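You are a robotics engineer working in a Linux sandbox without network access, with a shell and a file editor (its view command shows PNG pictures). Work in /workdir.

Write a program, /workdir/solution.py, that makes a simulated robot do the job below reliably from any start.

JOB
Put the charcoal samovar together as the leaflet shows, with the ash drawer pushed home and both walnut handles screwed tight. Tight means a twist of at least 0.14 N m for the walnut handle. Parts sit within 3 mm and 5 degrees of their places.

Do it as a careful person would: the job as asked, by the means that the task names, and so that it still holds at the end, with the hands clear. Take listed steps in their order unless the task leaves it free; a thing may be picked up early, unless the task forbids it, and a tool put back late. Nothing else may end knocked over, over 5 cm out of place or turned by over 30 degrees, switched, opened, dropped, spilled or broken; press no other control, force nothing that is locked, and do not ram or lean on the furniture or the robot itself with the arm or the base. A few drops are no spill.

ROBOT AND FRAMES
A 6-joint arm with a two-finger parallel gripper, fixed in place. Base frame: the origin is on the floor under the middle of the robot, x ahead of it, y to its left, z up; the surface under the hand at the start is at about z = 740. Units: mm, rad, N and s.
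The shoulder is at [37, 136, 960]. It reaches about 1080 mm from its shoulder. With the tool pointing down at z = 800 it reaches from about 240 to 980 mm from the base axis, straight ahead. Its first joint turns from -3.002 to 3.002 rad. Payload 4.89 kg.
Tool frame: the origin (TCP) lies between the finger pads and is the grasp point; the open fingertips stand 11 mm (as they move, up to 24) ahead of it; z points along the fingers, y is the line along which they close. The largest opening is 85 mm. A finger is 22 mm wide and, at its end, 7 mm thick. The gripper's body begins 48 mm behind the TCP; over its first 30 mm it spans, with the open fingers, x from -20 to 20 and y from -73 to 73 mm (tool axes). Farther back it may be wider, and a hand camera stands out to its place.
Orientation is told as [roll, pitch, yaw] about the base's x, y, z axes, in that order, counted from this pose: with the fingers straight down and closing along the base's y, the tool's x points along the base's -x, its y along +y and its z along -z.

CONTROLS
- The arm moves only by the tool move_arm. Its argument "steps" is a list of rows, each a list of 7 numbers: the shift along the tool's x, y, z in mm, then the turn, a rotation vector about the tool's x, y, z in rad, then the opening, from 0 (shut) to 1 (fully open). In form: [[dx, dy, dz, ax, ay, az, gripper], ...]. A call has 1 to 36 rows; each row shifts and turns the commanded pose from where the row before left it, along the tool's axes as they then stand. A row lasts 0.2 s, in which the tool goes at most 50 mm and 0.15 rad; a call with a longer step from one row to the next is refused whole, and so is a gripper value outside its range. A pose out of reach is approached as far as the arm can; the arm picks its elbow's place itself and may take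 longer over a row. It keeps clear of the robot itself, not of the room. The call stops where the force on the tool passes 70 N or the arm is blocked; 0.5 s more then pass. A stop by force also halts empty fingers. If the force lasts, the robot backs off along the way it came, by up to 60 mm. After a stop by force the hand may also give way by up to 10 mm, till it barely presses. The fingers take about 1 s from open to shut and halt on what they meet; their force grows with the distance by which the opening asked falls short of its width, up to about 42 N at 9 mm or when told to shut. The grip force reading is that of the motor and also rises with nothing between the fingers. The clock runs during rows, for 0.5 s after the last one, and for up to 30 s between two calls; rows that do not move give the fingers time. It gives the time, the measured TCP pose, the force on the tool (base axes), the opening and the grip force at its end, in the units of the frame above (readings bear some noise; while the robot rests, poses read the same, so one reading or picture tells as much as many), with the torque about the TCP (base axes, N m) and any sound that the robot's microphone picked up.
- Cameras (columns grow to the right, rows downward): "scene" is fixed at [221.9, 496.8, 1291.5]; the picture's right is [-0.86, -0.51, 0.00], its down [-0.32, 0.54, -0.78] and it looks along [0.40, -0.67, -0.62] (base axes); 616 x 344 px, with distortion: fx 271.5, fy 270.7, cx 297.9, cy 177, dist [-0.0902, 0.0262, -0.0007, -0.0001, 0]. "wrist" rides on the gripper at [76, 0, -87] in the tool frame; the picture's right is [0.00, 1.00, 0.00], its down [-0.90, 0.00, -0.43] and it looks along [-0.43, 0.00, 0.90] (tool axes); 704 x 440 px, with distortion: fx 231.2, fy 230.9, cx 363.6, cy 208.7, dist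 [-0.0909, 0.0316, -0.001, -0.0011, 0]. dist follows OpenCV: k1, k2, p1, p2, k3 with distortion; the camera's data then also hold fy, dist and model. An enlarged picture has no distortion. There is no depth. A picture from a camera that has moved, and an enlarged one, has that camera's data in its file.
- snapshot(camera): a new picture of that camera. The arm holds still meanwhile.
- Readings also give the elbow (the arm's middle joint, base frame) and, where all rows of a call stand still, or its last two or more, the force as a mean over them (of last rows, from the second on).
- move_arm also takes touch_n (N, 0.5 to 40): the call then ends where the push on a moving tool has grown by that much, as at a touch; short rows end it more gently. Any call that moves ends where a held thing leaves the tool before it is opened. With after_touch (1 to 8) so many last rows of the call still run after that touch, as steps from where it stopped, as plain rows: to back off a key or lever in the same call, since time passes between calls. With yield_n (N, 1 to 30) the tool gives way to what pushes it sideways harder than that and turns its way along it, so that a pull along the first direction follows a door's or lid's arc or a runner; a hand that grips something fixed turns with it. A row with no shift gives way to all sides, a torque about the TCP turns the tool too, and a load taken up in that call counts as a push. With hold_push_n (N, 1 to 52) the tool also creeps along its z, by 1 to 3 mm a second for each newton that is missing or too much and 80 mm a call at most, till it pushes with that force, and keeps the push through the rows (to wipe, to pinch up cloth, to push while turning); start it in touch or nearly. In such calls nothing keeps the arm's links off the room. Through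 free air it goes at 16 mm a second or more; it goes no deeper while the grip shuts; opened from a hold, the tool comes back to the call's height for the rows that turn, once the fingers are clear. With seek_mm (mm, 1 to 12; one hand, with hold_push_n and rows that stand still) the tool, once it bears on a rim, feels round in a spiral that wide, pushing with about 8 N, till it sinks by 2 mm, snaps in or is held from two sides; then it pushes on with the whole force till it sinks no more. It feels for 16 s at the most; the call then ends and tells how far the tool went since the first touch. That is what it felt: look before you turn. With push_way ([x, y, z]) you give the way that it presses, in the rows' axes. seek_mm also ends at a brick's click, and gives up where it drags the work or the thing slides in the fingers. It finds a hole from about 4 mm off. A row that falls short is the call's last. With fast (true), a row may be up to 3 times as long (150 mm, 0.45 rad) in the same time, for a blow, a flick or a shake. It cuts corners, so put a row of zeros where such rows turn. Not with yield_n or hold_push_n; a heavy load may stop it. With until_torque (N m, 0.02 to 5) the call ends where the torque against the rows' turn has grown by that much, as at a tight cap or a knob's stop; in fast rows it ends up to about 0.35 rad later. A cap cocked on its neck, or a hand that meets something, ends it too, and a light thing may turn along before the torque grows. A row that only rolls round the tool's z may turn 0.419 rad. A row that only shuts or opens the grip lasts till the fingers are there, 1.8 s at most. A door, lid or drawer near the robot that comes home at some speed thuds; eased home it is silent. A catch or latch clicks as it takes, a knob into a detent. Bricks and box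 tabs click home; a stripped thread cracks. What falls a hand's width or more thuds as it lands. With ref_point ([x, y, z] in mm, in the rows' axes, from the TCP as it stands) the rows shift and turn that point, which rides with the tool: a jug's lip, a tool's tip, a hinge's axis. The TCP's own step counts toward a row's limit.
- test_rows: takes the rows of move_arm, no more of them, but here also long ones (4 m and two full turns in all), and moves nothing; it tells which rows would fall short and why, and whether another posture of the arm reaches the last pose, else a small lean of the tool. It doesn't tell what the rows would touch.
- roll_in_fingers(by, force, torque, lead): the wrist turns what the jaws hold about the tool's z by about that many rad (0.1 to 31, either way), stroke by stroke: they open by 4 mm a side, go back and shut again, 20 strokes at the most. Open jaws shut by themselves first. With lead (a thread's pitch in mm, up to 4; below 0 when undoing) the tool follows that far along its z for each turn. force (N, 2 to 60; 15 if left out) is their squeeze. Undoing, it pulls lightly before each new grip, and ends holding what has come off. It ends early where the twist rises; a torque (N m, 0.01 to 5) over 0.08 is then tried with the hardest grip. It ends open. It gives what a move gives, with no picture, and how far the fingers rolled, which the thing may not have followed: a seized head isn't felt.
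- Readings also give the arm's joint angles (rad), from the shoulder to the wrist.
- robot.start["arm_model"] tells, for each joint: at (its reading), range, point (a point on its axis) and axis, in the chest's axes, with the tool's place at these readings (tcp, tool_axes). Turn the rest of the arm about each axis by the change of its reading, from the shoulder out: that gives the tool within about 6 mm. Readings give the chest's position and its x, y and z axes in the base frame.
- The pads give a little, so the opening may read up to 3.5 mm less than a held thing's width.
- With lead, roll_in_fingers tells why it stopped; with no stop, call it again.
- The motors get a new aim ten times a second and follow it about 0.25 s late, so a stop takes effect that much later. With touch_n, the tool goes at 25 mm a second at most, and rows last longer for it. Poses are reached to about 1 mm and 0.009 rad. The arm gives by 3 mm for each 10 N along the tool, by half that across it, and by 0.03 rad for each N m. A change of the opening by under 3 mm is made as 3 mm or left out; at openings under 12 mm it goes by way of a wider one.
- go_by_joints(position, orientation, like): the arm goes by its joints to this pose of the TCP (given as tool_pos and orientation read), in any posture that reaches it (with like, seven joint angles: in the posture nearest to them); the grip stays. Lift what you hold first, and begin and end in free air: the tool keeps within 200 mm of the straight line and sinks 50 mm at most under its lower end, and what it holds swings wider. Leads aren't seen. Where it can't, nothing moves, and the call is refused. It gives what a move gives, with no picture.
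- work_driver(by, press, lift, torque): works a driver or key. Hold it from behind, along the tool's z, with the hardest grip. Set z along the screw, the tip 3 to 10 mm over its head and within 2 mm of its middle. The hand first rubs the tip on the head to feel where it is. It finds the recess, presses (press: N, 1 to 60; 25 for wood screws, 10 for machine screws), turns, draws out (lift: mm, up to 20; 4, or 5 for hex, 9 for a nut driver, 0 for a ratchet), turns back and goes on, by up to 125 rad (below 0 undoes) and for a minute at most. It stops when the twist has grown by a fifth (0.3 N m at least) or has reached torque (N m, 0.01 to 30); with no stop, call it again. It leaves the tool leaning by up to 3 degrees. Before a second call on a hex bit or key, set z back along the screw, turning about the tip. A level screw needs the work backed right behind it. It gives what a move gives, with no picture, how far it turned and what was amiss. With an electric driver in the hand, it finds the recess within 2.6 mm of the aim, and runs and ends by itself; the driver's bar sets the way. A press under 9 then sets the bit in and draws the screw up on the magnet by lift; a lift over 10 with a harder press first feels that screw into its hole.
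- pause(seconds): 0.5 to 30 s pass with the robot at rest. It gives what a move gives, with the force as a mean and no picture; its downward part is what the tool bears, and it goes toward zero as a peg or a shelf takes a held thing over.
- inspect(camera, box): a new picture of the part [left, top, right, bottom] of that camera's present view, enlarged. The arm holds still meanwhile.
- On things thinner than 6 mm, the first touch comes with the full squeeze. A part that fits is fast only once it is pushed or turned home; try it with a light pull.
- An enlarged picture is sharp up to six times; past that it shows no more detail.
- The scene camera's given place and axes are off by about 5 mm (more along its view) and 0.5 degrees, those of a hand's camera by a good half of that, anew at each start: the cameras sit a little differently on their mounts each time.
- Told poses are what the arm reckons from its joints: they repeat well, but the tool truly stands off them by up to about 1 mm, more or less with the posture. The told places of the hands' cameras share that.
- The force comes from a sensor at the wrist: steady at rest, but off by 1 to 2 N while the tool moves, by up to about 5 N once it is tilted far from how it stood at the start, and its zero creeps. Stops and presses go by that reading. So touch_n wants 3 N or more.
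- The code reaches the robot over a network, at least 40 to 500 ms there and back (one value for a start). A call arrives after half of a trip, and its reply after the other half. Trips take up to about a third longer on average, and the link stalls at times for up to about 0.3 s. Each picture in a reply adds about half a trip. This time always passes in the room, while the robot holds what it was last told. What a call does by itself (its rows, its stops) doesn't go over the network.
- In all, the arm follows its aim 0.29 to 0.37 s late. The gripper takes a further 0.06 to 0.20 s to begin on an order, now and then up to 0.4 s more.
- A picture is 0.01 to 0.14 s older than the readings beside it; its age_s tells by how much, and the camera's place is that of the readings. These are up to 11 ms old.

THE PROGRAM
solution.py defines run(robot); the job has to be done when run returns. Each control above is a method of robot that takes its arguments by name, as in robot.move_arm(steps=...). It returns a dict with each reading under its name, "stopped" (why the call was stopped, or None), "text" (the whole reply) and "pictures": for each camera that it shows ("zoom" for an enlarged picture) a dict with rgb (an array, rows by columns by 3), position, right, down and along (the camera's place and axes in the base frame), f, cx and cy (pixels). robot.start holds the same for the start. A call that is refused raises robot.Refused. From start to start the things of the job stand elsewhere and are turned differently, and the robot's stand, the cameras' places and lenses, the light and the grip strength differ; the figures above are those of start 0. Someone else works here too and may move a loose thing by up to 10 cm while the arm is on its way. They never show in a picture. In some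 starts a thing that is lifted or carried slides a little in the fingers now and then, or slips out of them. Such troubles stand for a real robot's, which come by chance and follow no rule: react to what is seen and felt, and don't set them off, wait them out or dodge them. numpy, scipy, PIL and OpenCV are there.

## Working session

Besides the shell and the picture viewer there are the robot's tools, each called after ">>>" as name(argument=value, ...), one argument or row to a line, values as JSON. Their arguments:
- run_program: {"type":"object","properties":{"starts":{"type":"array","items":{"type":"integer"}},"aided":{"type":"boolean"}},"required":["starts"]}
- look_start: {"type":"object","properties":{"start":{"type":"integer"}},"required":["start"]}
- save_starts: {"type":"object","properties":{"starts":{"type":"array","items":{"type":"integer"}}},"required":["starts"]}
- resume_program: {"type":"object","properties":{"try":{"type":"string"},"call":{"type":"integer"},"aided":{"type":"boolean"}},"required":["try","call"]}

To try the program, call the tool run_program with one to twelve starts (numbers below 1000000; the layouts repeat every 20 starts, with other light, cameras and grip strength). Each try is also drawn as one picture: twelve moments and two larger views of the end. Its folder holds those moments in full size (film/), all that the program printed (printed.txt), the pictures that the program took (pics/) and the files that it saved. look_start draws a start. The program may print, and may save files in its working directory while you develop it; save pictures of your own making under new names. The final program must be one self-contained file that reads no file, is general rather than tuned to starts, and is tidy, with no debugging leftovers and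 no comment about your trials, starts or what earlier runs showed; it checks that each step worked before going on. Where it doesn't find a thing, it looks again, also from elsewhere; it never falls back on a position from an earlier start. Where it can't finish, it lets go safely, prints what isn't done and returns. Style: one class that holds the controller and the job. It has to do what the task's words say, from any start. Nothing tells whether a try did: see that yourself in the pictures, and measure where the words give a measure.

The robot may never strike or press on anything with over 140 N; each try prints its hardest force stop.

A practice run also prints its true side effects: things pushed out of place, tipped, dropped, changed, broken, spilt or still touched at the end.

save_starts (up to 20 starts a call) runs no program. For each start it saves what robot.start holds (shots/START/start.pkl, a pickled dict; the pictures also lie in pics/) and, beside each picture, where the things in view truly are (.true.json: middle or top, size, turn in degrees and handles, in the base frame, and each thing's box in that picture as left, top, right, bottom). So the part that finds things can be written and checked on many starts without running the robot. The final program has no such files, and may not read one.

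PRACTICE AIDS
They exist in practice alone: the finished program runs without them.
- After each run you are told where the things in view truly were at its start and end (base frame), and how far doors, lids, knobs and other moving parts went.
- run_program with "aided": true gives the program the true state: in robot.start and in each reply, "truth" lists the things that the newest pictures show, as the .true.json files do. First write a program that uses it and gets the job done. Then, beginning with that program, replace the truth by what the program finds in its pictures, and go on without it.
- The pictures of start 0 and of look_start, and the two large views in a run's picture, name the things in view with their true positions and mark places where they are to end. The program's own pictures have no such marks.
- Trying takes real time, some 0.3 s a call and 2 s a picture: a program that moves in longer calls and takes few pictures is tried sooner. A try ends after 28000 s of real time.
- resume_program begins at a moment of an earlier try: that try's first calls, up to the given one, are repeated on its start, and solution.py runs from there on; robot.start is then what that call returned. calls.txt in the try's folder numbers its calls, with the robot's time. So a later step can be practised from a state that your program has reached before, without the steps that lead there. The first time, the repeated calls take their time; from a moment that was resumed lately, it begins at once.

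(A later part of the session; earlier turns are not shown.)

>>> run_program(
  starts=[1,2,3,12],
  aided=true,
)

```text
start 1: the program ran to its end; ended at 537 s after 149 calls; force stops 0; side effects: none; picture: runs/013_start1/film.png
truly, at the start (base frame, mm): ash drawer middle [370.0, -259.0, 756.0], turned -90.0 degrees; drip bowl middle [360.0, 399.0, 758.0], turned -90.0 degrees; fire pipe middle [530.0, -335.0, 811.0], turned -90.0 degrees; tank lid middle [489.0, 362.0, 765.0], turned -90.0 degrees; pierced crown middle [528.0, -185.0, 761.0], turned -90.0 degrees; enamel teapot middle [372.0, 262.0, 778.0], turned -90.0 degrees; enamel teapot lid middle [504.0, 229.0, 759.0], turned -90.0 degrees; tap key middle [450.0, -345.0, 772.0], turned -90.0 degrees; walnut handle middle [450.0, -180.0, 766.0], turned 90.0 degrees; walnut handle middle [419.0, -250.0, 757.0], turned -168.0 degrees; slate samovar tray middle [444.0, 314.0, 747.0], turned -90.0 degrees; charcoal samovar middle [601.0, 30.0, 815.0], turned -90.0 degrees
truly, at the end (base frame, mm): ash drawer middle [357.0, -185.0, 758.0], turned 180.0 degrees; drip bowl middle [360.0, 399.0, 758.0], turned -90.0 degrees; fire pipe middle [530.0, -335.0, 811.0], turned -90.0 degrees; tank lid middle [489.0, 362.0, 765.0], turned -90.0 degrees; pierced crown middle [528.0, -185.0, 761.0], turned -90.0 degrees; enamel teapot middle [372.0, 262.0, 778.0], turned -90.0 degrees; enamel teapot lid middle [504.0, 229.0, 759.0], turned -90.0 degrees; tap key middle [450.0, -345.0, 772.0], turned -90.0 degrees; walnut handle middle [450.0, -180.0, 766.0], turned 90.0 degrees; walnut handle middle [419.0, -248.0, 757.0], turned 102.0 degrees; slate fittings tray middle [450.0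, -260.0, 752.0], turned -90.0 degrees; charcoal samovar middle [601.0, 30.0, 815.0], turned -90.0 degrees
185.6, 818.4] [0.007, 0.316, 0.004] F[0.5, 1.0, -1.0] gap 38.0   
   #135 t484 move_arm n9  [389.0, -184.2, 936.0] [0.002, 0.004, 0.002] F[-0.1, 0.9, -0.3] gap 85.2   
   #136 picture 31 f=483
PICK ash drawer [358.4, -185.6, 742.7] tilt 0.00 cost 0.95 open 38 [-0.01  0.    0.31] -> [-0.    0.    0.31]
      cpu 27.6 | tray:l s0.63 e0.71 c0.84 d[-2.3, -0.1, -2.4] t0/0 | drawer:l s1.00 e0.82 c0.66 d[0.9, -0.6, -3.5] t0/2 | ap key:l s0.83 e0.60 c0.75 d[-0.5, -0.6, -1.7] t0/0 | handle:l s1.00 e0.69 c0.56 d[0.1, -0.6, -4.1] t91/90 | handle:l s0.80 e0.68 c0.47 d[-0.0, -0.7, -1.4] t0/0
   #137 t515 move_arm n7  [323.4, -185.9, 922.7] [0.0, 0.311, -0.007] F[0.4, 0.7, -0.6] gap 38.4   
   #138 t520 move_arm n22 {'touch_n': 8} [322.3, -185.7, 819.9] [0.002, 0.314, -0.016] F[0.3, 1.3, -0.2] gap 38.4   
   #139 picture 32 f=439
      cpu 0.1 | tray:l s0.17 e0.62 c0.54 d[-2.3, -0.1, -2.4] t0/0 | drawer:l s1.00 e0.79 c0.72 d[1.9, -0.5, -3.6] t0/2 | handle:l s0.30 e0.35 c0.27 d[-0.0, -0.7, -1.4] t0/0
   #140 t522 move_arm n3  [319.3, -185.8, 804.9] [0.002, 0.314, -0.016] F[0.1, 1.1, 0.0] gap 38.4   
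   #141 t524 move_arm n7 {'touch_n': 6} [308.6, -185.6, 771.5] [0.002, 0.314, -0.016] F[0.8, 1.0, -0.5] gap 38.4   
   #142 t525 move_arm n2  [308.6, -185.5, 771.6] [0.002, 0.314, -0.016] F[0.7, 1.2, 0.0] gap 16.0   
   #143 t527 move_arm n7  [307.2, -185.7, 832.5] [0.003, 0.318, -0.005] F[0.6, 0.8, -1.2] gap 16.0   
   #144 t530 move_arm n10 {'touch_n': 8} [307.7, -184.9, 792.5] [0.003, 0.318, -0.005] F[0.4, 0.9, -0.3] gap 16.0   
   #145 picture 33 f=462
      in hand shift [1.7, -0.4, -1.9] turn [-0.001  0.008  0.001]
      cpu 0.3 | tray:l s0.09 e0.54 c0.42 d[-2.3, -0.1, -2.4] t0/0 | drawer:h s0.73 e0.43 c0.74 d[1.0, -0.4, -1.6] t1/2 | handle:l s0.23 e0.22 c0.57 d[0.1, -0.6, -4.1] t91/90
   #146 t531 move_arm n1  [308.0, -184.3, 789.6] [0.004, 0.306, -0.005] F[0.4, 1.1, -0.5] gap 16.0   
   #147 t534 move_arm n9 {'touch_n': 4} [308.2, -184.5, 771.4] [0.004, 0.306, -0.005] F[0.7, 1.0, 0.8] gap 16.0  stopped in row 8: the force on the tool changed by as much as was aske 
   #148 t535 move_arm n2  [308.2, -184.5, 771.4] [0.004, 0.306, -0.005] F[0.4, 1.3, 0.2] gap 38.0   
   #149 t537 move_arm n8  [323.2, -184.8, 819.0] [0.004, 0.306, -0.005] F[0.5, 0.5, -0.7] gap 38.0   
Stopped: the ash drawer could not be fitted.
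Not done: ash drawer, drip bowl, tap key, walnut handle, walnut handle, fire pipe, tank lid, pierced crown, teapot, teapot lid.
END clock 537.2 cpu 264.614772138

start 2: the program ran to its end; ended at 2092 s after 617 calls; force stops 0; side effects: none; picture: runs/013_start2/film.png
truly, at the start (base frame, mm): ash drawer middle [570.0, -359.0, 756.0], turned -90.0 degrees; drip bowl middle [565.0, 305.0, 758.0], turned -90.0 degrees; fire pipe middle [730.0, -435.0, 811.0], turned -90.0 degrees; tank lid middle [694.0, 268.0, 765.0], turned -90.0 degrees; pierced crown middle [728.0, -285.0, 761.0], turned -90.0 degrees; enamel teapot middle [578.0, 168.0, 778.0], turned -90.0 degrees; enamel teapot lid middle [710.0, 135.0, 759.0], turned -90.0 degrees; tap key middle [650.0, -445.0, 772.0], turned -90.0 degrees; walnut handle middle [650.0, -280.0, 766.0], turned 90.0 degrees; walnut handle middle [618.0, -385.0, 757.0], turned 94.0 degrees; slate fittings tray middle [650.0, -360.0, 752.0], turned -90.0 degrees
truly, at the end (base frame, mm): ash drawer middle [813.0, -100.0, 764.0], turned -135.0 degrees; drip bowl middle [717.0, -70.0, 766.0], turned 137.0 degrees; tank lid middle [843.0, -69.0, 905.0], turned -102.0 degrees; pierced crown middle [842.0, -70.0, 943.0], turned -87.0 degrees; enamel teapot middle [585.0, 133.0, 778.0], turned -76.0 degrees; enamel teapot lid middle [710.0, 135.0, 759.0], turned -90.0 degrees; walnut handle middle [843.0, -178.0, 880.0], turned 139.0 degrees; walnut handle middle [843.0, 38.0, 880.0], turned -115.0 degrees; slate samovar tray middle [650.0, 220.0, 747.0], turned -90.0 degrees; charcoal samovar middle [801.0, -70.0, 815.0], turned -90.0 degrees
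, 0.0, 0.0] -0.0
      cpu 0.4 | drawer:s s0.13 e0.61 c0.49 d[-1.3, -0.2, -1.4] t0/0 | handle:s s1.00 e0.72 c0.70 d[-1.7, 0.9, -1.6] t0/0 | handle:s s1.00 e0.76 c0.54 d[-1.2, 1.2, -2.0] t0/0 | nk lid:s s0.55 e0.73 c0.71 d[-1.3, 0.6, -1.9] t0/0 | teapot:h s0.97 e0.54 c0.58 d[-0.3, 0.1, -2.4] t0/1
   #604 t2048 move_arm n2  [841.6, -68.4, 1045.2] [0.005, -0.009, 0.003] F[-0.7, -0.4, -1.1] gap 52.0   
   #605 t2050 move_arm n10 {'touch_n': 5} [842.1, -68.5, 1027.4] [0.005, -0.01, 0.003] F[-0.7, 0.1, 0.4] gap 52.0  stopped in row 9: the force on the tool changed by as much as was aske 
   #606 t2052 move_arm n4 {'touch_n': 10} [842.1, -68.5, 1027.3] [0.005, -0.01, 0.003] F[-0.2, 0.4, 0.9] gap 52.0  stopped in row 4: the force on the tool changed by as much as was aske 
   #607 t2053 move_arm n4 {'touch_n': 10} [842.1, -68.5, 1027.3] [0.003, -0.01, 0.003] F[-0.1, 0.2, 0.7] gap 52.0  stopped in row 4: the force on the tool changed by as much as was aske 
   #608 t2071 move_arm n4 {'hold_push_n': 10, 'seek_mm': 4, 'push_way': [0.010194698936938976, -0.0015948580523253595, 0.9999467608534854]} [841.7, -68.9, 1026.6] [0.005, -0.017, 0.017] F[1.3, 0.4, 6.6] gap 50.8   
   #609 t2072 move_arm n4 {'touch_n': 5} [841.9, -68.6, 1026.5] [0.002, -0.016, 0.014] F[0.2, -0.1, 1.6] gap 50.8  stopped in row 3: the force on the tool changed by as much as was aske 
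      push_home False off seat [0.5, -1.2, 6.7]
   #610 t2074 move_arm n5  [841.1, -70.9, 1045.7] [0.011, 0.002, -0.004] F[-0.8, -0.2, -1.3] gap 50.8   
Once more: the teapot does not go in.
   #611 t2076 move_arm n3  [841.2, -70.9, 1045.8] [0.011, 0.002, -0.004] F[-0.5, 0.0, -1.7] gap 50.8   
   #612 t2078 move_arm n6 {'touch_n': 10} [841.4, -71.0, 1070.5] [0.011, 0.002, -0.004] F[-0.8, 0.1, -1.4] gap 50.8   
   #613 t2083 move_arm n22  [586.1, 132.5, 858.7] [0.019, 0.007, -0.011] F[-0.7, -0.1, -1.6] gap 50.8   
   #614 t2085 move_arm n4 {'touch_n': 8} [586.3, 132.3, 846.0] [0.019, 0.007, -0.011] F[-0.4, -0.3, -1.4] gap 50.8   
   #615 t2088 move_arm n9 {'touch_n': 4} [586.3, 132.8, 818.4] [0.019, 0.007, -0.011] F[-0.8, -0.1, -0.9] gap 50.8  stopped in row 9: the force on the tool changed by as much as was aske 
   #616 t2089 move_arm n2  [586.2, 132.8, 818.6] [0.019, 0.007, -0.011] F[-0.6, 0.2, 0.6] gap 74.0   
   #617 t2092 move_arm n8  [586.1, 132.1, 867.7] [0.019, 0.007, -0.011] F[-0.5, 0.4, 0.3] gap 74.0   
Stopped: the teapot could not be fitted.
Not done: teapot, teapot lid.
END clock 2091.6 cpu 181.222685839

start 3: the program ran to its end; ended at 460 s after 99 calls; force stops 0; side effects: none; picture: runs/013_start3/film.png
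truly, at the start (base frame, mm): ash drawer middle [520.0, -409.0, 756.0], turned -90.0 degrees; drip bowl middle [521.0, 270.0, 758.0], turned -93.0 degrees; fire pipe middle [680.0, -485.0, 811.0], turned -90.0 degrees; tank lid middle [648.0, 226.0, 765.0], turned -93.0 degrees; pierced crown middle [684.0, -397.0, 761.0], turned -178.0 degrees; enamel teapot middle [526.0, 132.0, 778.0], turned -93.0 degrees; enamel teapot lid middle [656.0, 92.0, 759.0], turned -93.0 degrees; tap key middle [600.0, -495.0, 772.0], turned -90.0 degrees; walnut handle middle [600.0, -330.0, 766.0], turned 90.0 degrees; walnut handle middle [568.0, -385.0, 757.0], turned -77.0 degrees; charcoal samovar middle [751.0, -120.0, 815.0], turned -90.0 degrees; slate samovar tray middle [601.0, 181.0, 747.0], turned -93.0 degrees
truly, at the end (base frame, mm): ash drawer middle [764.0, -150.0, 764.0], turned -135.0 degrees; drip bowl middle [521.0, 270.0, 758.0], turned -93.0 degrees; fire pipe middle [680.0, -485.0, 811.0], turned -90.0 degrees; tank lid middle [648.0, 226.0, 765.0], turned -93.0 degrees; pierced crown middle [684.0, -397.0, 761.0], turned -178.0 degrees; enamel teapot middle [526.0, 132.0, 778.0], turned -93.0 degrees; enamel teapot lid middle [656.0, 92.0, 759.0], turned -93.0 degrees; tap key middle [600.0, -495.0, 772.0], turned -90.0 degrees; walnut handle middle [600.0, -330.0, 766.0], turned 90.0 degrees; walnut handle middle [566.0, -385.0, 757.0], turned -167.0 degrees
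2, -0.3, -0.2] gap 85.2   
   #85 picture 29 f=388
      cpu 19.6 | tray:l s0.92 e0.72 c0.77 d[-2.8, 0.6, -1.8] t0/0 | ap key:l s1.00 e0.66 c0.60 d[0.4, 0.4, -1.2] t0/0 | handle:l s1.00 e0.53 c0.62 d[-0.4, -0.6, 0.7] t90/90 | handle:l s1.00 e0.55 c0.55 d[-0.8, 0.4, -0.8] t0/0 | e pipe:l s0.64 e0.68 c0.09 d[1.2, 0.2, -0.3] t0/0 |  crown:l s1.00 e0.82 c0.62 d[-0.5, 0.7, -0.9] t0/0
   #86 t348 move_arm n31  [800.0, 259.5, 998.4] [0.004, 0.0, -0.01] F[-0.7, -0.4, -0.3] gap 85.2   
   #87 picture 30 f=385
      cpu 10.9 | tray:l s0.23 e0.55 c0.69 d[-2.3, -0.4, 3.0] t0/0 | nk lid:l s0.78 e0.79 c0.54 d[-0.7, -1.3, -0.7] t0/0 | ot lid:l s1.00 e0.81 c0.69 d[-0.1, -2.3, -0.8] t0/0
   #88 t362 move_arm n11  [610.0, 261.0, 998.3] [0.004, -0.002, -0.01] F[0.0, -0.5, 0.1] gap 85.2   
   #89 picture 31 f=386
      cpu 15.9 | tray:l s0.63 e0.65 c0.78 d[-2.3, -0.4, 3.0] t0/0 | p bowl:l s1.00 e0.84 c0.95 d[-0.5, -0.2, -1.0] t0/0 | nk lid:l s1.00 e0.77 c0.61 d[-0.5, 0.4, -0.7] t0/0 | teapot:l s1.00 e0.70 c0.80 d[0.6, -1.1, -0.8] t0/0 | ot lid:l s1.00 e0.79 c0.64 d[1.1, -0.7, -0.8] t0/0
   #90 t385 move_arm n31  [415.3, -518.9, 997.2] [0.005, -0.002, -0.01] F[-0.3, -0.5, 0.8] gap 85.2   
   #91 picture 32 f=387
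      cpu 21.5 | tray:l s0.37 e0.76 c0.62 d[-2.8, 0.6, -1.8] t0/0 | handle:l s0.49 e0.49 c0.66 d[-0.4, -0.6, 0.7] t90/90
   #92 t413 move_arm n30  [420.8, 262.0, 998.4] [0.004, 0.0, -0.01] F[0.2, -0.5, 0.7] gap 85.2   
   #93 picture 33 f=386
      cpu 12.5 | tray:l s0.30 e0.69 c0.76 d[-2.3, -0.4, 3.0] t0/0 | p bowl:l s1.00 e0.79 c0.80 d[-0.2, 0.6, -1.0] t0/0 | teapot:l s0.84 e0.63 c0.81 d[1.1, -0.0, -0.8] t0/0
   #94 t431 move_arm n18  [731.8, 520.7, 993.3] [0.002, -0.242, -0.002] F[-0.6, -0.3, 0.5] gap 85.2   
   #95 picture 34 f=388
      cpu 6.0 | 
   #96 t440 move_arm n9  [606.6, 520.2, 997.5] [-0.004, 0.003, -0.002] F[-0.6, -1.1, 0.1] gap 85.2   
   #97 picture 35 f=386
      cpu 16.5 | tray:l s0.19 e0.59 c0.52 d[-2.3, -0.4, 3.0] t0/0 | p bowl:l s0.58 e0.55 c0.68 d[-0.2, 0.6, -1.0] t0/0 | nk lid:l s0.76 e0.80 c0.69 d[1.8, -1.8, -0.8] t0/0
   #98 t459 move_arm n11  [416.3, 519.6, 997.3] [-0.004, 0.003, -0.002] F[-0.6, -0.4, 0.4] gap 85.2   
   #99 picture 36 f=387
Stopped: the ash drawer is nowhere to be seen.
Not done: ash drawer, drip bowl, tap key, walnut handle, walnut handle, fire pipe, tank lid, pierced crown, teapot, teapot lid.
      cpu 22.0 | tray:l s0.23 e0.61 c0.60  | p bowl:l s1.00 e0.79 c0.65 d[1.6, -0.9, -1.0] t0/0
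END clock 459.3 cpu 272.391714753

start 12: the program ran to its end; ended at 2351 s after 643 calls; force stops 0; side effects: none; picture: runs/013_start12/film.png
truly, at the start (base frame, mm): ash drawer middle [410.0, -401.0, 756.0], turned -91.0 degrees; drip bowl middle [393.0, 250.0, 758.0], turned -85.0 degrees; fire pipe middle [568.0, -481.0, 811.0], turned -91.0 degrees; tank lid middle [525.0, 224.0, 765.0], turned -85.0 degrees; pierced crown middle [570.0, -331.0, 761.0], turned -91.0 degrees; enamel teapot middle [417.0, 114.0, 778.0], turned -85.0 degrees; enamel teapot lid middle [551.0, 92.0, 759.0], turned -85.0 degrees; tap key middle [488.0, -489.0, 772.0], turned -91.0 degrees; walnut handle middle [492.0, -324.0, 766.0], turned 89.0 degrees; walnut handle middle [490.0, -399.0, 766.0], turned 89.0 degrees; slate fittings tray middle [490.0, -404.0, 752.0], turned -91.0 degrees
truly, at the end (base frame, mm): ash drawer middle [663.0, -150.0, 764.0], turned -135.0 degrees; drip bowl middle [567.0, -120.0, 766.0], turned 144.0 degrees; tank lid middle [693.0, -119.0, 905.0], turned -96.0 degrees; pierced crown middle [693.0, -119.0, 943.0], turned -104.0 degrees; enamel teapot middle [578.0, -313.0, 778.0], turned -90.0 degrees; enamel teapot lid middle [551.0, 92.0, 759.0], turned -85.0 degrees; tap key middle [597.0, -119.0, 843.0], turned -89.0 degrees; walnut handle middle [693.0, -228.0, 880.0], turned 51.0 degrees; walnut handle middle [693.0, -12.0, 880.0], turned 50.0 degrees; slate fittings tray middle [490.0, -404.0, 752.0], turned -91.0 degrees; charcoal samovar middle [650.0, -120.0, 815.0], turned -90.0 degrees; orange napkin middle [769.0, -617.0, 758.0], its own corners [[778.0, -598.0, 741.0], [872.0, -642.0, 741.0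], [682.0, -607.0, 780.0], [633.0, -603.0, 741.0]], 22% lying open; samovar leaflet middle [982.0, -351.0, 873.0], turned -89.0 degrees
0.0, 0.0] 0.0
      cpu 0.2 | drawer:s s0.16 e0.55 c0.43 d[0.4, -0.4, 0.7] t0/0 | handle:s s1.00 e0.74 c0.28 d[0.4, 1.4, 0.3] t0/0 | handle:s s1.00 e0.67 c0.60 d[-0.3, 1.2, 0.1] t0/0 | nk lid:s s0.55 e0.61 c0.57 d[0.7, 1.3, 0.0] t0/0 | teapot:h s0.94 e0.67 c0.72 d[1.3, 0.2, -0.5] t0/0
   #630 t2305 move_arm n2  [693.0, -119.2, 1043.4] [0.002, -0.016, -0.007] F[-0.2, 0.4, -0.5] gap 52.6   
   #631 t2308 move_arm n10 {'touch_n': 5} [694.1, -119.0, 1026.5] [0.002, -0.016, -0.007] F[0.3, 0.0, -0.7] gap 52.6  stopped in row 8: the force on the tool changed by as much as was aske 
   #632 t2309 move_arm n4 {'touch_n': 10} [694.0, -118.9, 1026.3] [0.0, -0.018, -0.007] F[0.3, -0.4, 1.2] gap 52.6  stopped in row 4: the force on the tool changed by as much as was aske 
   #633 t2311 move_arm n4 {'touch_n': 10} [694.0, -118.8, 1026.3] [0.0, -0.018, -0.007] F[0.1, -0.1, 1.6] gap 52.6  stopped in row 4: the force on the tool changed by as much as was aske 
   #634 t2328 move_arm n4 {'hold_push_n': 10, 'seek_mm': 4, 'push_way': [0.01610602545221483, 0.0008838451050798843, 0.9998698989178358]} [693.7, -118.5, 1026.4] [-0.005, -0.016, -0.009] F[-1.5, -2.6, 9.3] gap 52.6   
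   #635 t2330 move_arm n4 {'touch_n': 5} [693.6, -118.2, 1026.3] [-0.004, -0.018, -0.009] F[0.2, -1.7, 2.4] gap 52.6  stopped in row 3: the force on the tool changed by as much as was aske 
      push_home False off seat [0.8, 0.6, 7.6]
   #636 t2332 move_arm n5  [692.9, -118.7, 1043.4] [0.005, -0.004, 0.002] F[-0.1, -0.5, -1.0] gap 52.6   
Once more: the teapot does not go in.
   #637 t2334 move_arm n3  [693.1, -118.7, 1043.8] [0.005, -0.005, 0.002] F[0.1, -0.6, -0.9] gap 52.6   
   #638 t2336 move_arm n6 {'touch_n': 10} [693.0, -119.3, 1069.1] [0.005, -0.005, 0.002] F[-0.3, 0.0, -1.0] gap 52.6   
   #639 t2340 move_arm n17  [579.8, -314.7, 909.1] [0.009, 0.003, 0.001] F[-0.2, 0.4, -0.5] gap 52.6   
   #640 t2344 move_arm n15 {'touch_n': 8} [579.9, -314.1, 842.2] [0.009, 0.003, 0.001] F[0.0, 0.0, -0.2] gap 52.6   
   #641 t2347 move_arm n9 {'touch_n': 4} [579.9, -313.4, 817.4] [0.009, 0.003, 0.001] F[-0.6, -0.1, 0.6] gap 52.6  stopped in row 8: the force on the tool changed by as much as was aske 
   #642 t2348 move_arm n2  [579.9, -313.5, 817.5] [0.009, 0.003, 0.001] F[-0.5, -0.2, 1.3] gap 74.2   
   #643 t2351 move_arm n8  [579.6, -314.4, 867.0] [0.01, 0.003, 0.001] F[-0.3, 0.0, 0.1] gap 74.2   
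Stopped: the teapot could not be fitted.
Not done: teapot, teapot lid.
END clock 2351.0 cpu 558.954580983
```

```bash
cd /workdir; cut -c1-330 runs/013_start1/printed.txt | head -75
```

```text
   #1 t3 move_arm n12  [600.5, 1.0, 1146.9] [0.0, 0.0, 0.0] F[0.6, 0.5, -0.2] gap 85.2   
   #2 picture 1 f=366
      cpu 2.1 | amovar:l s1.00 e0.78 c0.62 d[-0.9, 1.0, -1.5] t0/0 | tray:l s0.84 e0.69 c0.79  | tray:l s0.76 e0.80 c0.51 
   #3 t9 move_arm n14  [592.0, 54.2, 1009.3] [0.002, -0.299, -1.199] F[-0.4, -0.1, 0.0] gap 85.2   
   #4 t10 move_arm n5 {'touch_n': 8} [592.6, 53.9, 994.5] [0.002, -0.297, -1.199] F[-0.4, 0.0, -0.1] gap 85.2   
   #5 picture 2 f=379
      cpu 0.1 | amovar:l s1.00 e0.70 c0.68 d[-0.9, 1.0, -1.5] t0/0 | tray:l s0.84 e0.59 c0.68 d[-2.4, -1.8, -5.0] t0/0
   #6 t15 move_arm n15  [512.2, 31.7, 1005.9] [-0.005, -0.551, 0.002] F[0.2, 0.3, 0.7] gap 85.2   
   #7 picture 3 f=417
      cpu 0.1 | amovar:l s1.00 e0.69 c0.71 d[-0.9, 1.0, -1.5] t0/0
   #8 t18 move_arm n15  [590.1, 8.9, 995.0] [-0.002, -0.299, 1.199] F[0.2, 0.5, 0.3] gap 85.2   
   #9 t20 move_arm n2 {'touch_n': 8} [590.1, 8.9, 995.1] [-0.002, -0.298, 1.197] F[0.0, 0.9, 0.5] gap 85.2   
   #10 picture 4 f=380
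      cpu 0.1 | amovar:l s1.00 e0.68 c0.69 d[-0.9, 1.0, -1.5] t0/0 | tray:l s0.83 e0.63 c0.53 d[-1.5, -6.2, 0.0] t0/0
   #11 t23 move_arm n14  [618.7, 31.5, 1062.6] [0.003, 0.0, 0.003] F[-0.1, 0.0, -0.6] gap 85.2   
   #12 picture 5 f=474
CALIB True [643.1, 29.9, 738.6] [1.1, -0.4, 2.7] [-0.0001 -0.005   0.0013]
      cpu 0.4 | amovar:l s0.98 e0.81 c0.61 d[-0.4, 0.2, 0.2] t0/0 | tray:l s0.13 e0.56 c0.47  | tray:l s0.14 e0.74 c0.74 
   #13 t28 move_arm n15  [457.9, 308.9, 1010.3] [0.003, 0.0, 0.005] F[0.9, 0.1, -0.4] gap 85.2   
   #14 t29 move_arm n3 {'touch_n': 8} [458.2, 308.6, 1005.3] [0.003, 0.0, 0.005] F[0.1, 0.4, 0.0] gap 85.2   
   #15 picture 6 f=378
      cpu 11.5 | amovar:l s0.44 e0.69 c0.65 d[-0.4, 0.2, 0.2] t0/0 | tray:l s0.63 e0.71 c0.77 d[-2.9, -0.1, 2.6] t0/0 | p bowl:l s1.00 e0.90 c0.87 d[-1.0, 0.5, -1.5] t0/0 | nk lid:l s1.00 e0.84 c0.75 d[-1.2, -0.7, -1.3] t0/0 | teapot:l s1.00 e0.80 c0.81 d[-0.9, -0.6, -1.3] t0/0 | ot lid:l s1.00 e0.83 c0.77 d[-0.9, -1.1, -1.4] t0
   #16 t46 move_arm n23  [465.1, -261.6, 1005.4] [0.003, 0.0, 0.005] F[0.1, 0.6, -0.3] gap 85.2   
   #17 picture 7 f=380
      cpu 11.1 | amovar:l s0.42 e0.79 c0.82 d[-0.4, 0.2, 0.2] t0/0 | tray:l s0.91 e0.77 c0.86 d[-2.3, -0.1, -2.4] t0/0 | drawer:l s1.00 e0.82 c0.68 d[-0.8, -0.1, -1.6] t0/0 | ap key:l s1.00 e0.70 c0.78 d[-0.8, -0.3, -1.7] t0/0 | handle:l s1.00 e0.66 c0.48 d[-0.5, -0.0, -0.4] t90/90 | handle:l s1.00 e0.68 c0.32 d[0.0, -0.3, -1.4]
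   #18 t59 move_arm n7  [400.1, -258.6, 958.2] [0.001, -0.002, 0.005] F[-0.1, 0.6, 0.0] gap 85.2   
   #19 t61 move_arm n6 {'touch_n': 8} [400.2, -258.6, 933.7] [0.003, 0.0, 0.005] F[0.4, 0.3, 0.3] gap 85.2   
   #20 picture 8 f=480
PICK ash drawer [370.0, -258.1, 742.6] tilt 0.00 cost 1.79 open 38 [ 1.57 -0.31  0.  ] -> [-0.    0.    0.31]
      cpu 15.4 | tray:l s0.70 e0.64 c0.87 d[-2.3, -0.1, -2.4] t0/0 | drawer:l s1.00 e0.75 c0.71 d[-0.0, 0.4, -1.6] t0/0 | ap key:l s1.00 e0.68 c0.71 d[-0.4, -0.6, -1.7] t0/0 | handle:l s1.00 e0.70 c0.51 d[-0.4, -0.5, 0.2] t91/90 | handle:l s1.00 e0.70 c0.56 d[0.2, -0.7, -1.4] t0/0
   #21 t81 move_arm n17  [370.6, -293.2, 923.9] [0.002, 0.314, 1.565] F[-0.1, 0.6, 0.0] gap 38.4   
   #22 t86 move_arm n22 {'touch_n': 8} [370.2, -292.9, 822.2] [0.002, 0.314, 1.574] F[-0.4, 0.6, -0.1] gap 38.4   
   #23 picture 9 f=442
      cpu 0.2 | tray:l s0.41 e0.54 c0.90 d[-2.3, -0.1, -2.4] t0/0 | drawer:l s1.00 e0.75 c0.64 d[0.5, -0.4, -1.6] t0/0 | ap key:l s0.72 e0.64 c0.71 d[0.1, -1.1, -1.7] t0/0
   #24 t88 move_arm n3  [371.0, -298.2, 808.1] [0.004, 0.314, 1.574] F[0.1, 0.0, -0.1] gap 38.4   
   #25 t90 move_arm n8 {'touch_n': 6} [371.2, -309.0, 774.3] [0.002, 0.314, 1.574] F[-0.1, 0.4, 0.0] gap 38.4   
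   #26 t92 move_arm n2  [371.1, -309.0, 774.3] [0.004, 0.314, 1.574] F[-0.1, -0.6, 0.2] gap 16.0   
   #27 t96 move_arm n18  [309.0, -185.4, 835.1] [0.003, 0.318, 0.007] F[0.3, 0.6, -0.5] gap 16.0   
   #28 t98 move_arm n9 {'touch_n': 8} [308.4, -185.6, 796.0] [0.002, 0.316, 0.007] F[0.6, 0.9, -0.5] gap 16.0   
   #29 picture 10 f=470
      in hand shift [-0.5, -0.2, -1.0] turn [-0.002 -0.025 -0.005]
      cpu 0.3 | drawer:h s0.75 e0.42 c0.82 d[0.7, -0.6, -1.2] t1/0 | handle:l s0.21 e0.30 c-0.05 d[-0.4, -2.5, 0.2] t91/90
   #30 t100 move_arm n1  [308.3, -185.4, 795.9] [-0.004, 0.341, 0.005] F[0.8, 0.6, -0.4] gap 16.0   
   #31 t102 move_arm n9 {'touch_n': 4} [308.7, -184.7, 777.2] [-0.004, 0.341, 0.005] F[0.6, 0.7, -0.5] gap 16.0  stopped in row 9: the force on the tool changed by as much as was aske 
   #32 t104 move_arm n2  [308.7, -184.8, 777.2] [-0.003, 0.339, 0.005] F[0.4, 0.7, -0.5] gap 38.0   
   #33 t106 move_arm n8  [325.1, -184.6, 824.0] [-0.003, 0.339, 0.005] F[0.6, 0.6, -0.3] gap 38.0   
   #34 t108 move_arm n9  [388.7, -185.2, 936.8] [0.007, -0.003, 0.0] F[0.0, 1.0, -0.2] gap 85.2   
   #35 picture 11 f=483
PICK ash drawer [358.7, -185.4, 742.6] tilt 0.00 cost 0.95 open 38 [-0.    0.    0.31] -> [-0.    0.    0.31]
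      cpu 25.8 | tray:l s0.63 e0.69 c0.85 d[-2.3, -0.1, -2.4] t0/0 | drawer:l s1.00 e0.81 c0.65 d[0.2, -0.4, -3.6] t0/2 | ap key:l s0.82 e0.56 c0.76 d[-0.7, -0.7, -1.7] t0/0 | handle:l s1.00 e0.61 c0.52 d[0.5, -1.9, -3.6] t91/90 | handle:l s0.83 e0.68 c0.49 d[-0.2, -0.7, -1.4] t0/0
   #36 t137 move_arm n7  [323.0, -186.2, 923.6] [0.005, 0.312, 0.0] F[0.5, 0.8, 0.2] gap 38.0   
   #37 t142 move_arm n22 {'touch_n': 8} [322.4, -186.0, 820.1] [0.005, 0.312, -0.002] F[0.5, 0.8, 0.0] gap 38.0   
   #38 picture 12 f=439
      cpu 0.1 | tray:l s0.19 e0.62 c0.55 d[-2.3, -0.1, -2.4] t0/0 | drawer:l s1.00 e0.77 c0.71 d[2.0, -0.5, -3.6] t0/2 | handle:l s0.30 e0.35 c0.26 d[-0.2, -0.7, -1.4] t0/0
   #39 t144 move_arm n3  [320.4, -185.5, 805.8] [0.005, 0.312, -0.011] F[0.3, 0.9, -0.1] gap 38.0   
   #40 t146 move_arm n7 {'touch_n': 6} [309.4, -185.2, 772.6] [0.005, 0.312, -0.009] F[0.5, 0.3, -0.1] gap 38.0   
   #41 t147 move_arm n2  [309.4, -185.1, 772.6] [0.005, 0.312, -0.009] F[0.7, 0.3, 0.1] gap 16.0   
   #42 t149 move_arm n7  [306.7, -185.9, 834.3] [0.012, 0.307, 0.002] F[0.8, 1.0, -0.7] gap 16.0   
   #43 t152 move_arm n10 {'touch_n': 8} [306.7, -185.0, 793.5] [0.012, 0.307, 0.002] F[0.7, 0.8, -0.3] gap 16.0   
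   #44 picture 13 f=466
      in hand shift [1.6, -0.2, -1.3] turn [0.001 0.003 0.007]
      cpu 0.3 | tray:l s0.09 e0.54 c0.41 d[-2.3, -0.1, -2.4] t0/0 | drawer:h s0.76 e0.43 c0.77 d[1.3, 0.1, -1.7] t0/2 | handle:l s0.24 e0.35 c0.34 d[0.5, -1.9, -3.6] t91/90
   #45 t153 move_arm n1  [307.7, -185.1, 791.0] [0.012, 0.309, 0.002] F[0.7, 0.5, -0.7] gap 16.0   
   #46 t156 move_arm n9 {'touch_n': 4} [307.7, -185.1, 772.3] [0.012, 0.307, 0.002] F[1.1, 0.9, 0.0] gap 16.0  stopped in row 9: the force on the tool changed by as much as was aske 
   #47 t157 move_arm n2  [307.7, -185.1, 772.2] [0.012, 0.307, 0.002] F[1.1, 1.2, 0.3] gap 38.0   
   #48 t159 move_arm n8  [322.8, -185.4, 820.1] [0.012, 0.307, 0.002] F[0.9, 0.7, -0.7] gap 38.0   
   #49 t162 move_arm n9  [387.3, -183.3, 936.0] [0.002, -0.003, 0.002] F[0.0, 0.8, -0.1] gap 84.8   
   #50 picture 14 f=483
PICK ash drawer [357.0, -185.5, 742.6] tilt 0.00 cost 0.60 open 38 [-0.01  0.    0.31] -> [-0.    0.    0.31]
      cpu 25.1 | tray:l s0.63 e0.68 c0.85 d[-2.3, -0.1, -2.4] t0/0 | drawer:l s1.00 e0.81 c0.67 d[0.5, -0.5, -3.6] t0/2 | ap key:l s0.77 e0.58 c0.74 d[-0.9, -0.5, -1.7] t0/0 | handle:l s1.00 e0.69 c0.56 d[-0.1, -0.4, -3.9] t91/90 | handle:l s0.72 e0.68 c0.51 d[-0.3, -0.5, -1.4] t0/0
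   #51 t190 move_arm n7  [325.2, -185.1, 923.7] [0.002, 0.313, -0.012] F[1.3, 1.0, -0.3] gap 38.4   
   #52 t195 move_arm n22 {'touch_n': 8} [324.7, -184.9, 820.3] [0.002, 0.314, -0.012] F[0.6, 0.7, 0.1] gap 38.4   
   #53 picture 15 f=436
      cpu 0.1 | tray:l s0.18 e0.59 c0.55 d[-2.3, -0.1, -2.4] t0/0 | drawer:l s1.00 e0.77 c0.70 d[2.0, -0.8, -3.6] t0/2 | handle:l s0.27 e0.42 c0.45 d[-0.3, -0.5, -1.4] t0/0
   #54 t196 move_arm n3  [321.6, -184.9, 805.9] [0.002, 0.314, -0.012] F[0.6, 0.7, 0.0] gap 38.4   
```

```bash
cd /workdir; cut -c1-300 runs/013_start3/printed.txt | sed -n 18,75p
```

```text
      cpu 0.4 | amovar:l s0.98 e0.77 c0.66 d[-0.1, 0.8, 0.8] t0/0 | tray:l s0.17 e0.39 c0.82  | tray:l s0.18 e0.65 c0.55 
   #13 t28 move_arm n16  [608.3, 182.2, 1010.4] [-0.002, 0.001, 0.0] F[-0.8, 0.5, -0.1] gap 85.2   
   #14 t30 move_arm n2 {'touch_n': 8} [608.3, 181.8, 1005.9] [-0.002, 0.001, 0.0] F[-0.5, -0.1, 0.7] gap 85.2   
   #15 picture 6 f=379
      cpu 10.8 | amovar:l s0.39 e0.77 c0.26 d[-0.1, 0.8, 0.8] t0/0 | tray:l s0.63 e0.62 c0.75 d[-2.3, -0.4, 3.0] t0/0 | p bowl:l s1.00 e0.83 c0.86 d[-1.3, 0.5, -1.0] t0/0 | nk lid:l s1.00 e0.78 c0.72 d[-1.1, 0.6, -0.7] t0/0 | teapot:l s1.00 e0.71 c0.78 d[0.0, -0.4, -0.8] t0/0 | ot lid:l s1.00 e0.76 
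   #16 t46 move_arm n24  [617.9, -406.2, 1005.7] [0.0, 0.001, 0.0] F[-0.5, -0.3, 0.4] gap 85.2   
   #17 picture 7 f=380
      cpu 10.1 | amovar:l s0.44 e0.73 c0.84 d[-0.1, 0.8, 0.8] t0/0 | tray:l s0.93 e0.71 c0.73 d[-2.8, 0.6, -1.8] t0/0 | drawer:l s1.00 e0.76 c0.58 d[-0.8, -0.3, -1.1] t0/0 | ap key:l s1.00 e0.71 c0.68 d[0.6, -0.6, -1.2] t0/0 | handle:l s1.00 e0.59 c0.57 d[-0.2, 0.1, 0.0] t91/90 | handle:l s1.00 e0.6
   #18 t59 move_arm n7  [548.8, -409.4, 958.9] [-0.002, 0.0, 0.0] F[-0.4, 0.1, 0.7] gap 85.2   
   #19 t61 move_arm n6 {'touch_n': 8} [549.3, -409.8, 935.4] [-0.002, 0.001, 0.0] F[0.2, 0.0, 0.4] gap 85.2   
   #20 picture 8 f=483
PICK ash drawer [520.5, -407.8, 743.2] tilt 0.00 cost 1.80 open 38 [ 1.58 -0.31 -0.  ] -> [-0.    0.    0.31]
      cpu 19.1 | tray:l s0.71 e0.70 c0.76 d[-2.8, 0.6, -1.8] t0/0 | drawer:l s1.00 e0.73 c0.65 d[0.5, 0.7, -1.0] t0/0 | ap key:l s1.00 e0.67 c0.68 d[1.5, 0.4, -1.2] t0/0 | handle:l s1.00 e0.57 c0.60 d[0.1, 0.4, 1.1] t92/90 | handle:l s1.00 e0.61 c0.57 d[0.2, 0.9, -0.8] t0/0
   #21 t85 move_arm n17  [521.0, -442.6, 924.9] [0.002, 0.317, 1.578] F[-1.5, 0.2, 0.5] gap 38.5   
   #22 t90 move_arm n22 {'touch_n': 8} [521.2, -442.5, 823.6] [0.002, 0.317, 1.578] F[-1.8, -0.4, 0.9] gap 38.5   
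   #23 picture 9 f=442
      cpu 0.2 | tray:l s0.41 e0.52 c0.79 d[-2.8, 0.6, -1.8] t0/0 | drawer:l s1.00 e0.73 c0.68 d[-0.2, 1.7, -1.1] t0/0 | ap key:l s0.67 e0.52 c0.76 d[1.5, 0.4, -1.2] t0/0 | handle:l s0.08 e0.49 c0.66 d[0.1, 0.4, 1.1] t92/90 | handle:l s0.16 e0.02 c0.53 d[0.2, 0.9, -0.8] t0/0 |  crown:l s0.09 e0.31 c0
   #24 t92 move_arm n3  [520.3, -446.2, 809.3] [0.002, 0.317, 1.578] F[-0.3, 0.2, 0.8] gap 38.5   
   #25 t94 move_arm n7 {'touch_n': 6} [520.7, -456.6, 776.0] [0.002, 0.317, 1.578] F[-1.5, 0.2, 0.9] gap 38.5   
   #26 t96 move_arm n2  [520.6, -456.5, 776.0] [0.002, 0.317, 1.578] F[-1.3, -0.2, 0.8] gap 16.0   
   #27 t101 move_arm n18  [458.1, -335.1, 836.9] [0.003, 0.321, 0.002] F[-0.4, -0.3, -1.2] gap 16.0   
   #28 t103 move_arm n9 {'touch_n': 8} [457.7, -335.2, 798.5] [0.003, 0.32, 0.002] F[0.1, -1.0, -1.6] gap 16.0   
   #29 picture 10 f=468
      in hand shift [1.7, 0.9, 0.9] turn [0.003 0.022 0.004]
      cpu 0.3 | tray:l s0.10 e0.59 c-0.14 d[-2.8, 0.6, -1.8] t0/0 | drawer:h s0.74 e0.55 c0.72 d[-0.0, 0.9, 2.9] t1/5 | handle:l s0.08 e0.36 c0.58 d[2.1, 0.4, 1.1] t92/90
   #30 t105 move_arm n1  [459.6, -336.3, 797.4] [0.009, 0.293, 0.003] F[-0.6, -0.4, -0.7] gap 16.0   
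   #31 t107 move_arm n9 {'touch_n': 4} [458.7, -335.9, 780.3] [0.007, 0.284, 0.002] F[-0.2, -0.8, -0.7] gap 16.0  stopped in row 9: the force on the tool changed by as much as was aske 
   #32 t109 move_arm n2  [458.8, -335.9, 780.2] [0.003, 0.293, 0.0] F[-0.7, -0.5, -0.5] gap 38.0   
   #33 t111 move_arm n8  [473.3, -336.1, 827.5] [0.009, 0.295, 0.004] F[-0.5, -1.0, -1.0] gap 38.0   
   #34 t114 move_arm n8  [538.6, -334.5, 939.8] [0.003, 0.014, 0.004] F[-1.1, 0.0, 0.7] gap 84.8   
   #35 picture 11 f=482
PICK ash drawer [507.9, -337.3, 750.2] tilt 0.05 cost 0.58 open 38 [ 0.   -0.05 -0.46] -> [ 0.79  0.33 -0.33]
      cpu 2.2 | tray:l s0.67 e0.74 c0.69 d[-2.8, 0.6, -1.8] t0/0 | drawer:l s1.00 e0.76 c0.55 d[0.5, -0.7, 4.0] t3/2 | ap key:l s0.87 e0.56 c0.70 d[1.7, -0.4, -1.2] t0/0 | handle:l s1.00 e0.65 c0.57 d[-0.0, 0.0, 1.4] t90/90 | handle:l s0.89 e0.65 c0.51 d[0.6, 0.6, -0.8] t0/0
   #36 t119 move_arm n8  [429.1, -333.0, 926.0] [-0.056, -0.454, 0.023] F[-0.3, 1.2, 2.0] gap 37.5   
   #37 t125 move_arm n22 {'touch_n': 8} [429.3, -333.8, 825.1] [-0.056, -0.452, 0.023] F[-0.8, -0.5, 1.6] gap 37.5   
   #38 picture 12 f=500
      cpu 0.2 | tray:l s0.51 e0.49 c0.46 d[-2.8, 0.6, -1.8] t0/0 | drawer:l s1.00 e0.70 c0.70 d[5.8, 1.0, -3.0] t0/2 | ap key:l s0.32 e0.40 c-0.22 d[1.7, -0.4, -1.2] t0/0 | handle:l s0.31 e0.47 c0.33 d[-0.0, 0.0, 1.4] t90/90 | handle:l s0.87 e0.78 c0.56 d[1.0, 1.3, -0.9] t0/0 |  crown:l s0.58 e0.49 
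   #39 t126 move_arm n3  [440.2, -335.9, 804.1] [-0.006, -0.46, 0.0] F[-0.9, -0.1, 1.5] gap 37.5   
   #40 t129 move_arm n8 {'touch_n': 6} [455.9, -335.5, 772.7] [-0.006, -0.46, 0.0] F[-0.9, 0.3, 1.9] gap 37.5   
   #41 t131 move_arm n2  [455.9, -335.5, 772.7] [0.004, -0.457, -0.003] F[-0.3, 0.8, 1.5] gap 16.0   
   #42 t135 move_arm n18  [651.4, -264.5, 936.1] [0.016, -0.45, 0.785] F[-0.6, -0.4, 0.8] gap 16.0   
   #43 t143 move_arm n33 {'touch_n': 8} [649.1, -264.6, 780.2] [0.014, -0.459, 0.787] F[-0.1, 0.8, 3.2] gap 16.0   
   #44 t145 move_arm n9 {'touch_n': 8} [675.2, -237.8, 779.4] [0.014, -0.459, 0.785] F[-1.1, -1.5, 3.5] gap 16.0   
   #45 picture 13 f=1013
      in hand shift [0.8, 1.3, -2.8] turn [ 0.006  0.013 -0.016]
      samovar True [0.0, 0.0, 0.0] 0.0
      cpu 0.3 | drawer:h s0.83 e0.57 c0.63 d[1.9, 3.3, -1.0] t1/1
   #46 t147 move_arm n2  [677.6, -236.5, 779.1] [0.014, -0.463, 0.779] F[-0.4, -1.1, 2.4] gap 16.0   
   #47 t153 move_arm n25 {'touch_n': 5} [727.5, -186.7, 778.4] [0.014, -0.461, 0.782] F[-0.8, -0.8, 0.6] gap 16.0  stopped in row 25: the force on the tool changed by as much as was ask 
   #48 t154 move_arm n1 {'touch_n': 10} [727.5, -186.5, 778.5] [0.016, -0.461, 0.777] F[-5.8, -2.2, 1.1] gap 16.0   
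      push_home True off seat [1.5, 1.9, -0.7]
   #49 t156 move_arm n2  [727.4, -186.5, 778.5] [0.016, -0.46, 0.778] F[0.7, -0.5, 0.9] gap 38.0   
   #50 t158 move_arm n8  [714.2, -202.2, 822.5] [0.016, -0.461, 0.777] F[0.8, 0.9, 1.0] gap 38.0   
   #51 picture 14 f=380
      samovar True [-0.4, 3.4, 0.1] 0.0083
SEATED False ash drawer off [-0.4, -4.7, -0.5] [ 0.001  0.005 -0.007]
Once more: the ash drawer does not sit right.
      cpu 0.2 | amovar:l s0.59 e0.58 c1.00 d[-0.5, 3.9, 0.9] t0/0 | nk lid:l s0.18 e0.74 c0.15 d[-1.1, 0.6, -0.7] t0/0 | ot lid:l s0.82 e0.71 c0.44 d[0.5, 0.0, -0.8] t0/0
```

```bash
cd /workdir; cat mont.py; python mont.py m.png 2 runs/013_start3/o01{0,2,3,4}.jpg
```

```text
import sys
from PIL import Image
# mont.py out cols [r] files
out=sys.argv[1]; cols=int(sys.argv[2]); fs=sys.argv[3:]
rot=False; sc=1
while fs[0] in('r',) or fs[0].startswith('x='):
    if fs[0]=='r': rot=True
    else: sc=float(fs[0][2:])
    fs=fs[1:]
ims=[Image.open(f).convert('RGB') for f in fs]
if rot: ims=[i.rotate(180) for i in ims]
if sc!=1: ims=[i.resize((int(i.width*sc),int(i.height*sc)),Image.LANCZOS) for i in ims]
w=max(i.width for i in ims);h=max(i.height for i in ims)
rows=(len(ims)+cols-1)//cols
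M=Image.new('RGB',(w*cols,h*rows))
for k,i in enumerate(ims): M.paste(i,((k%cols)*w,(k//cols)*h))
M.save(out)
```

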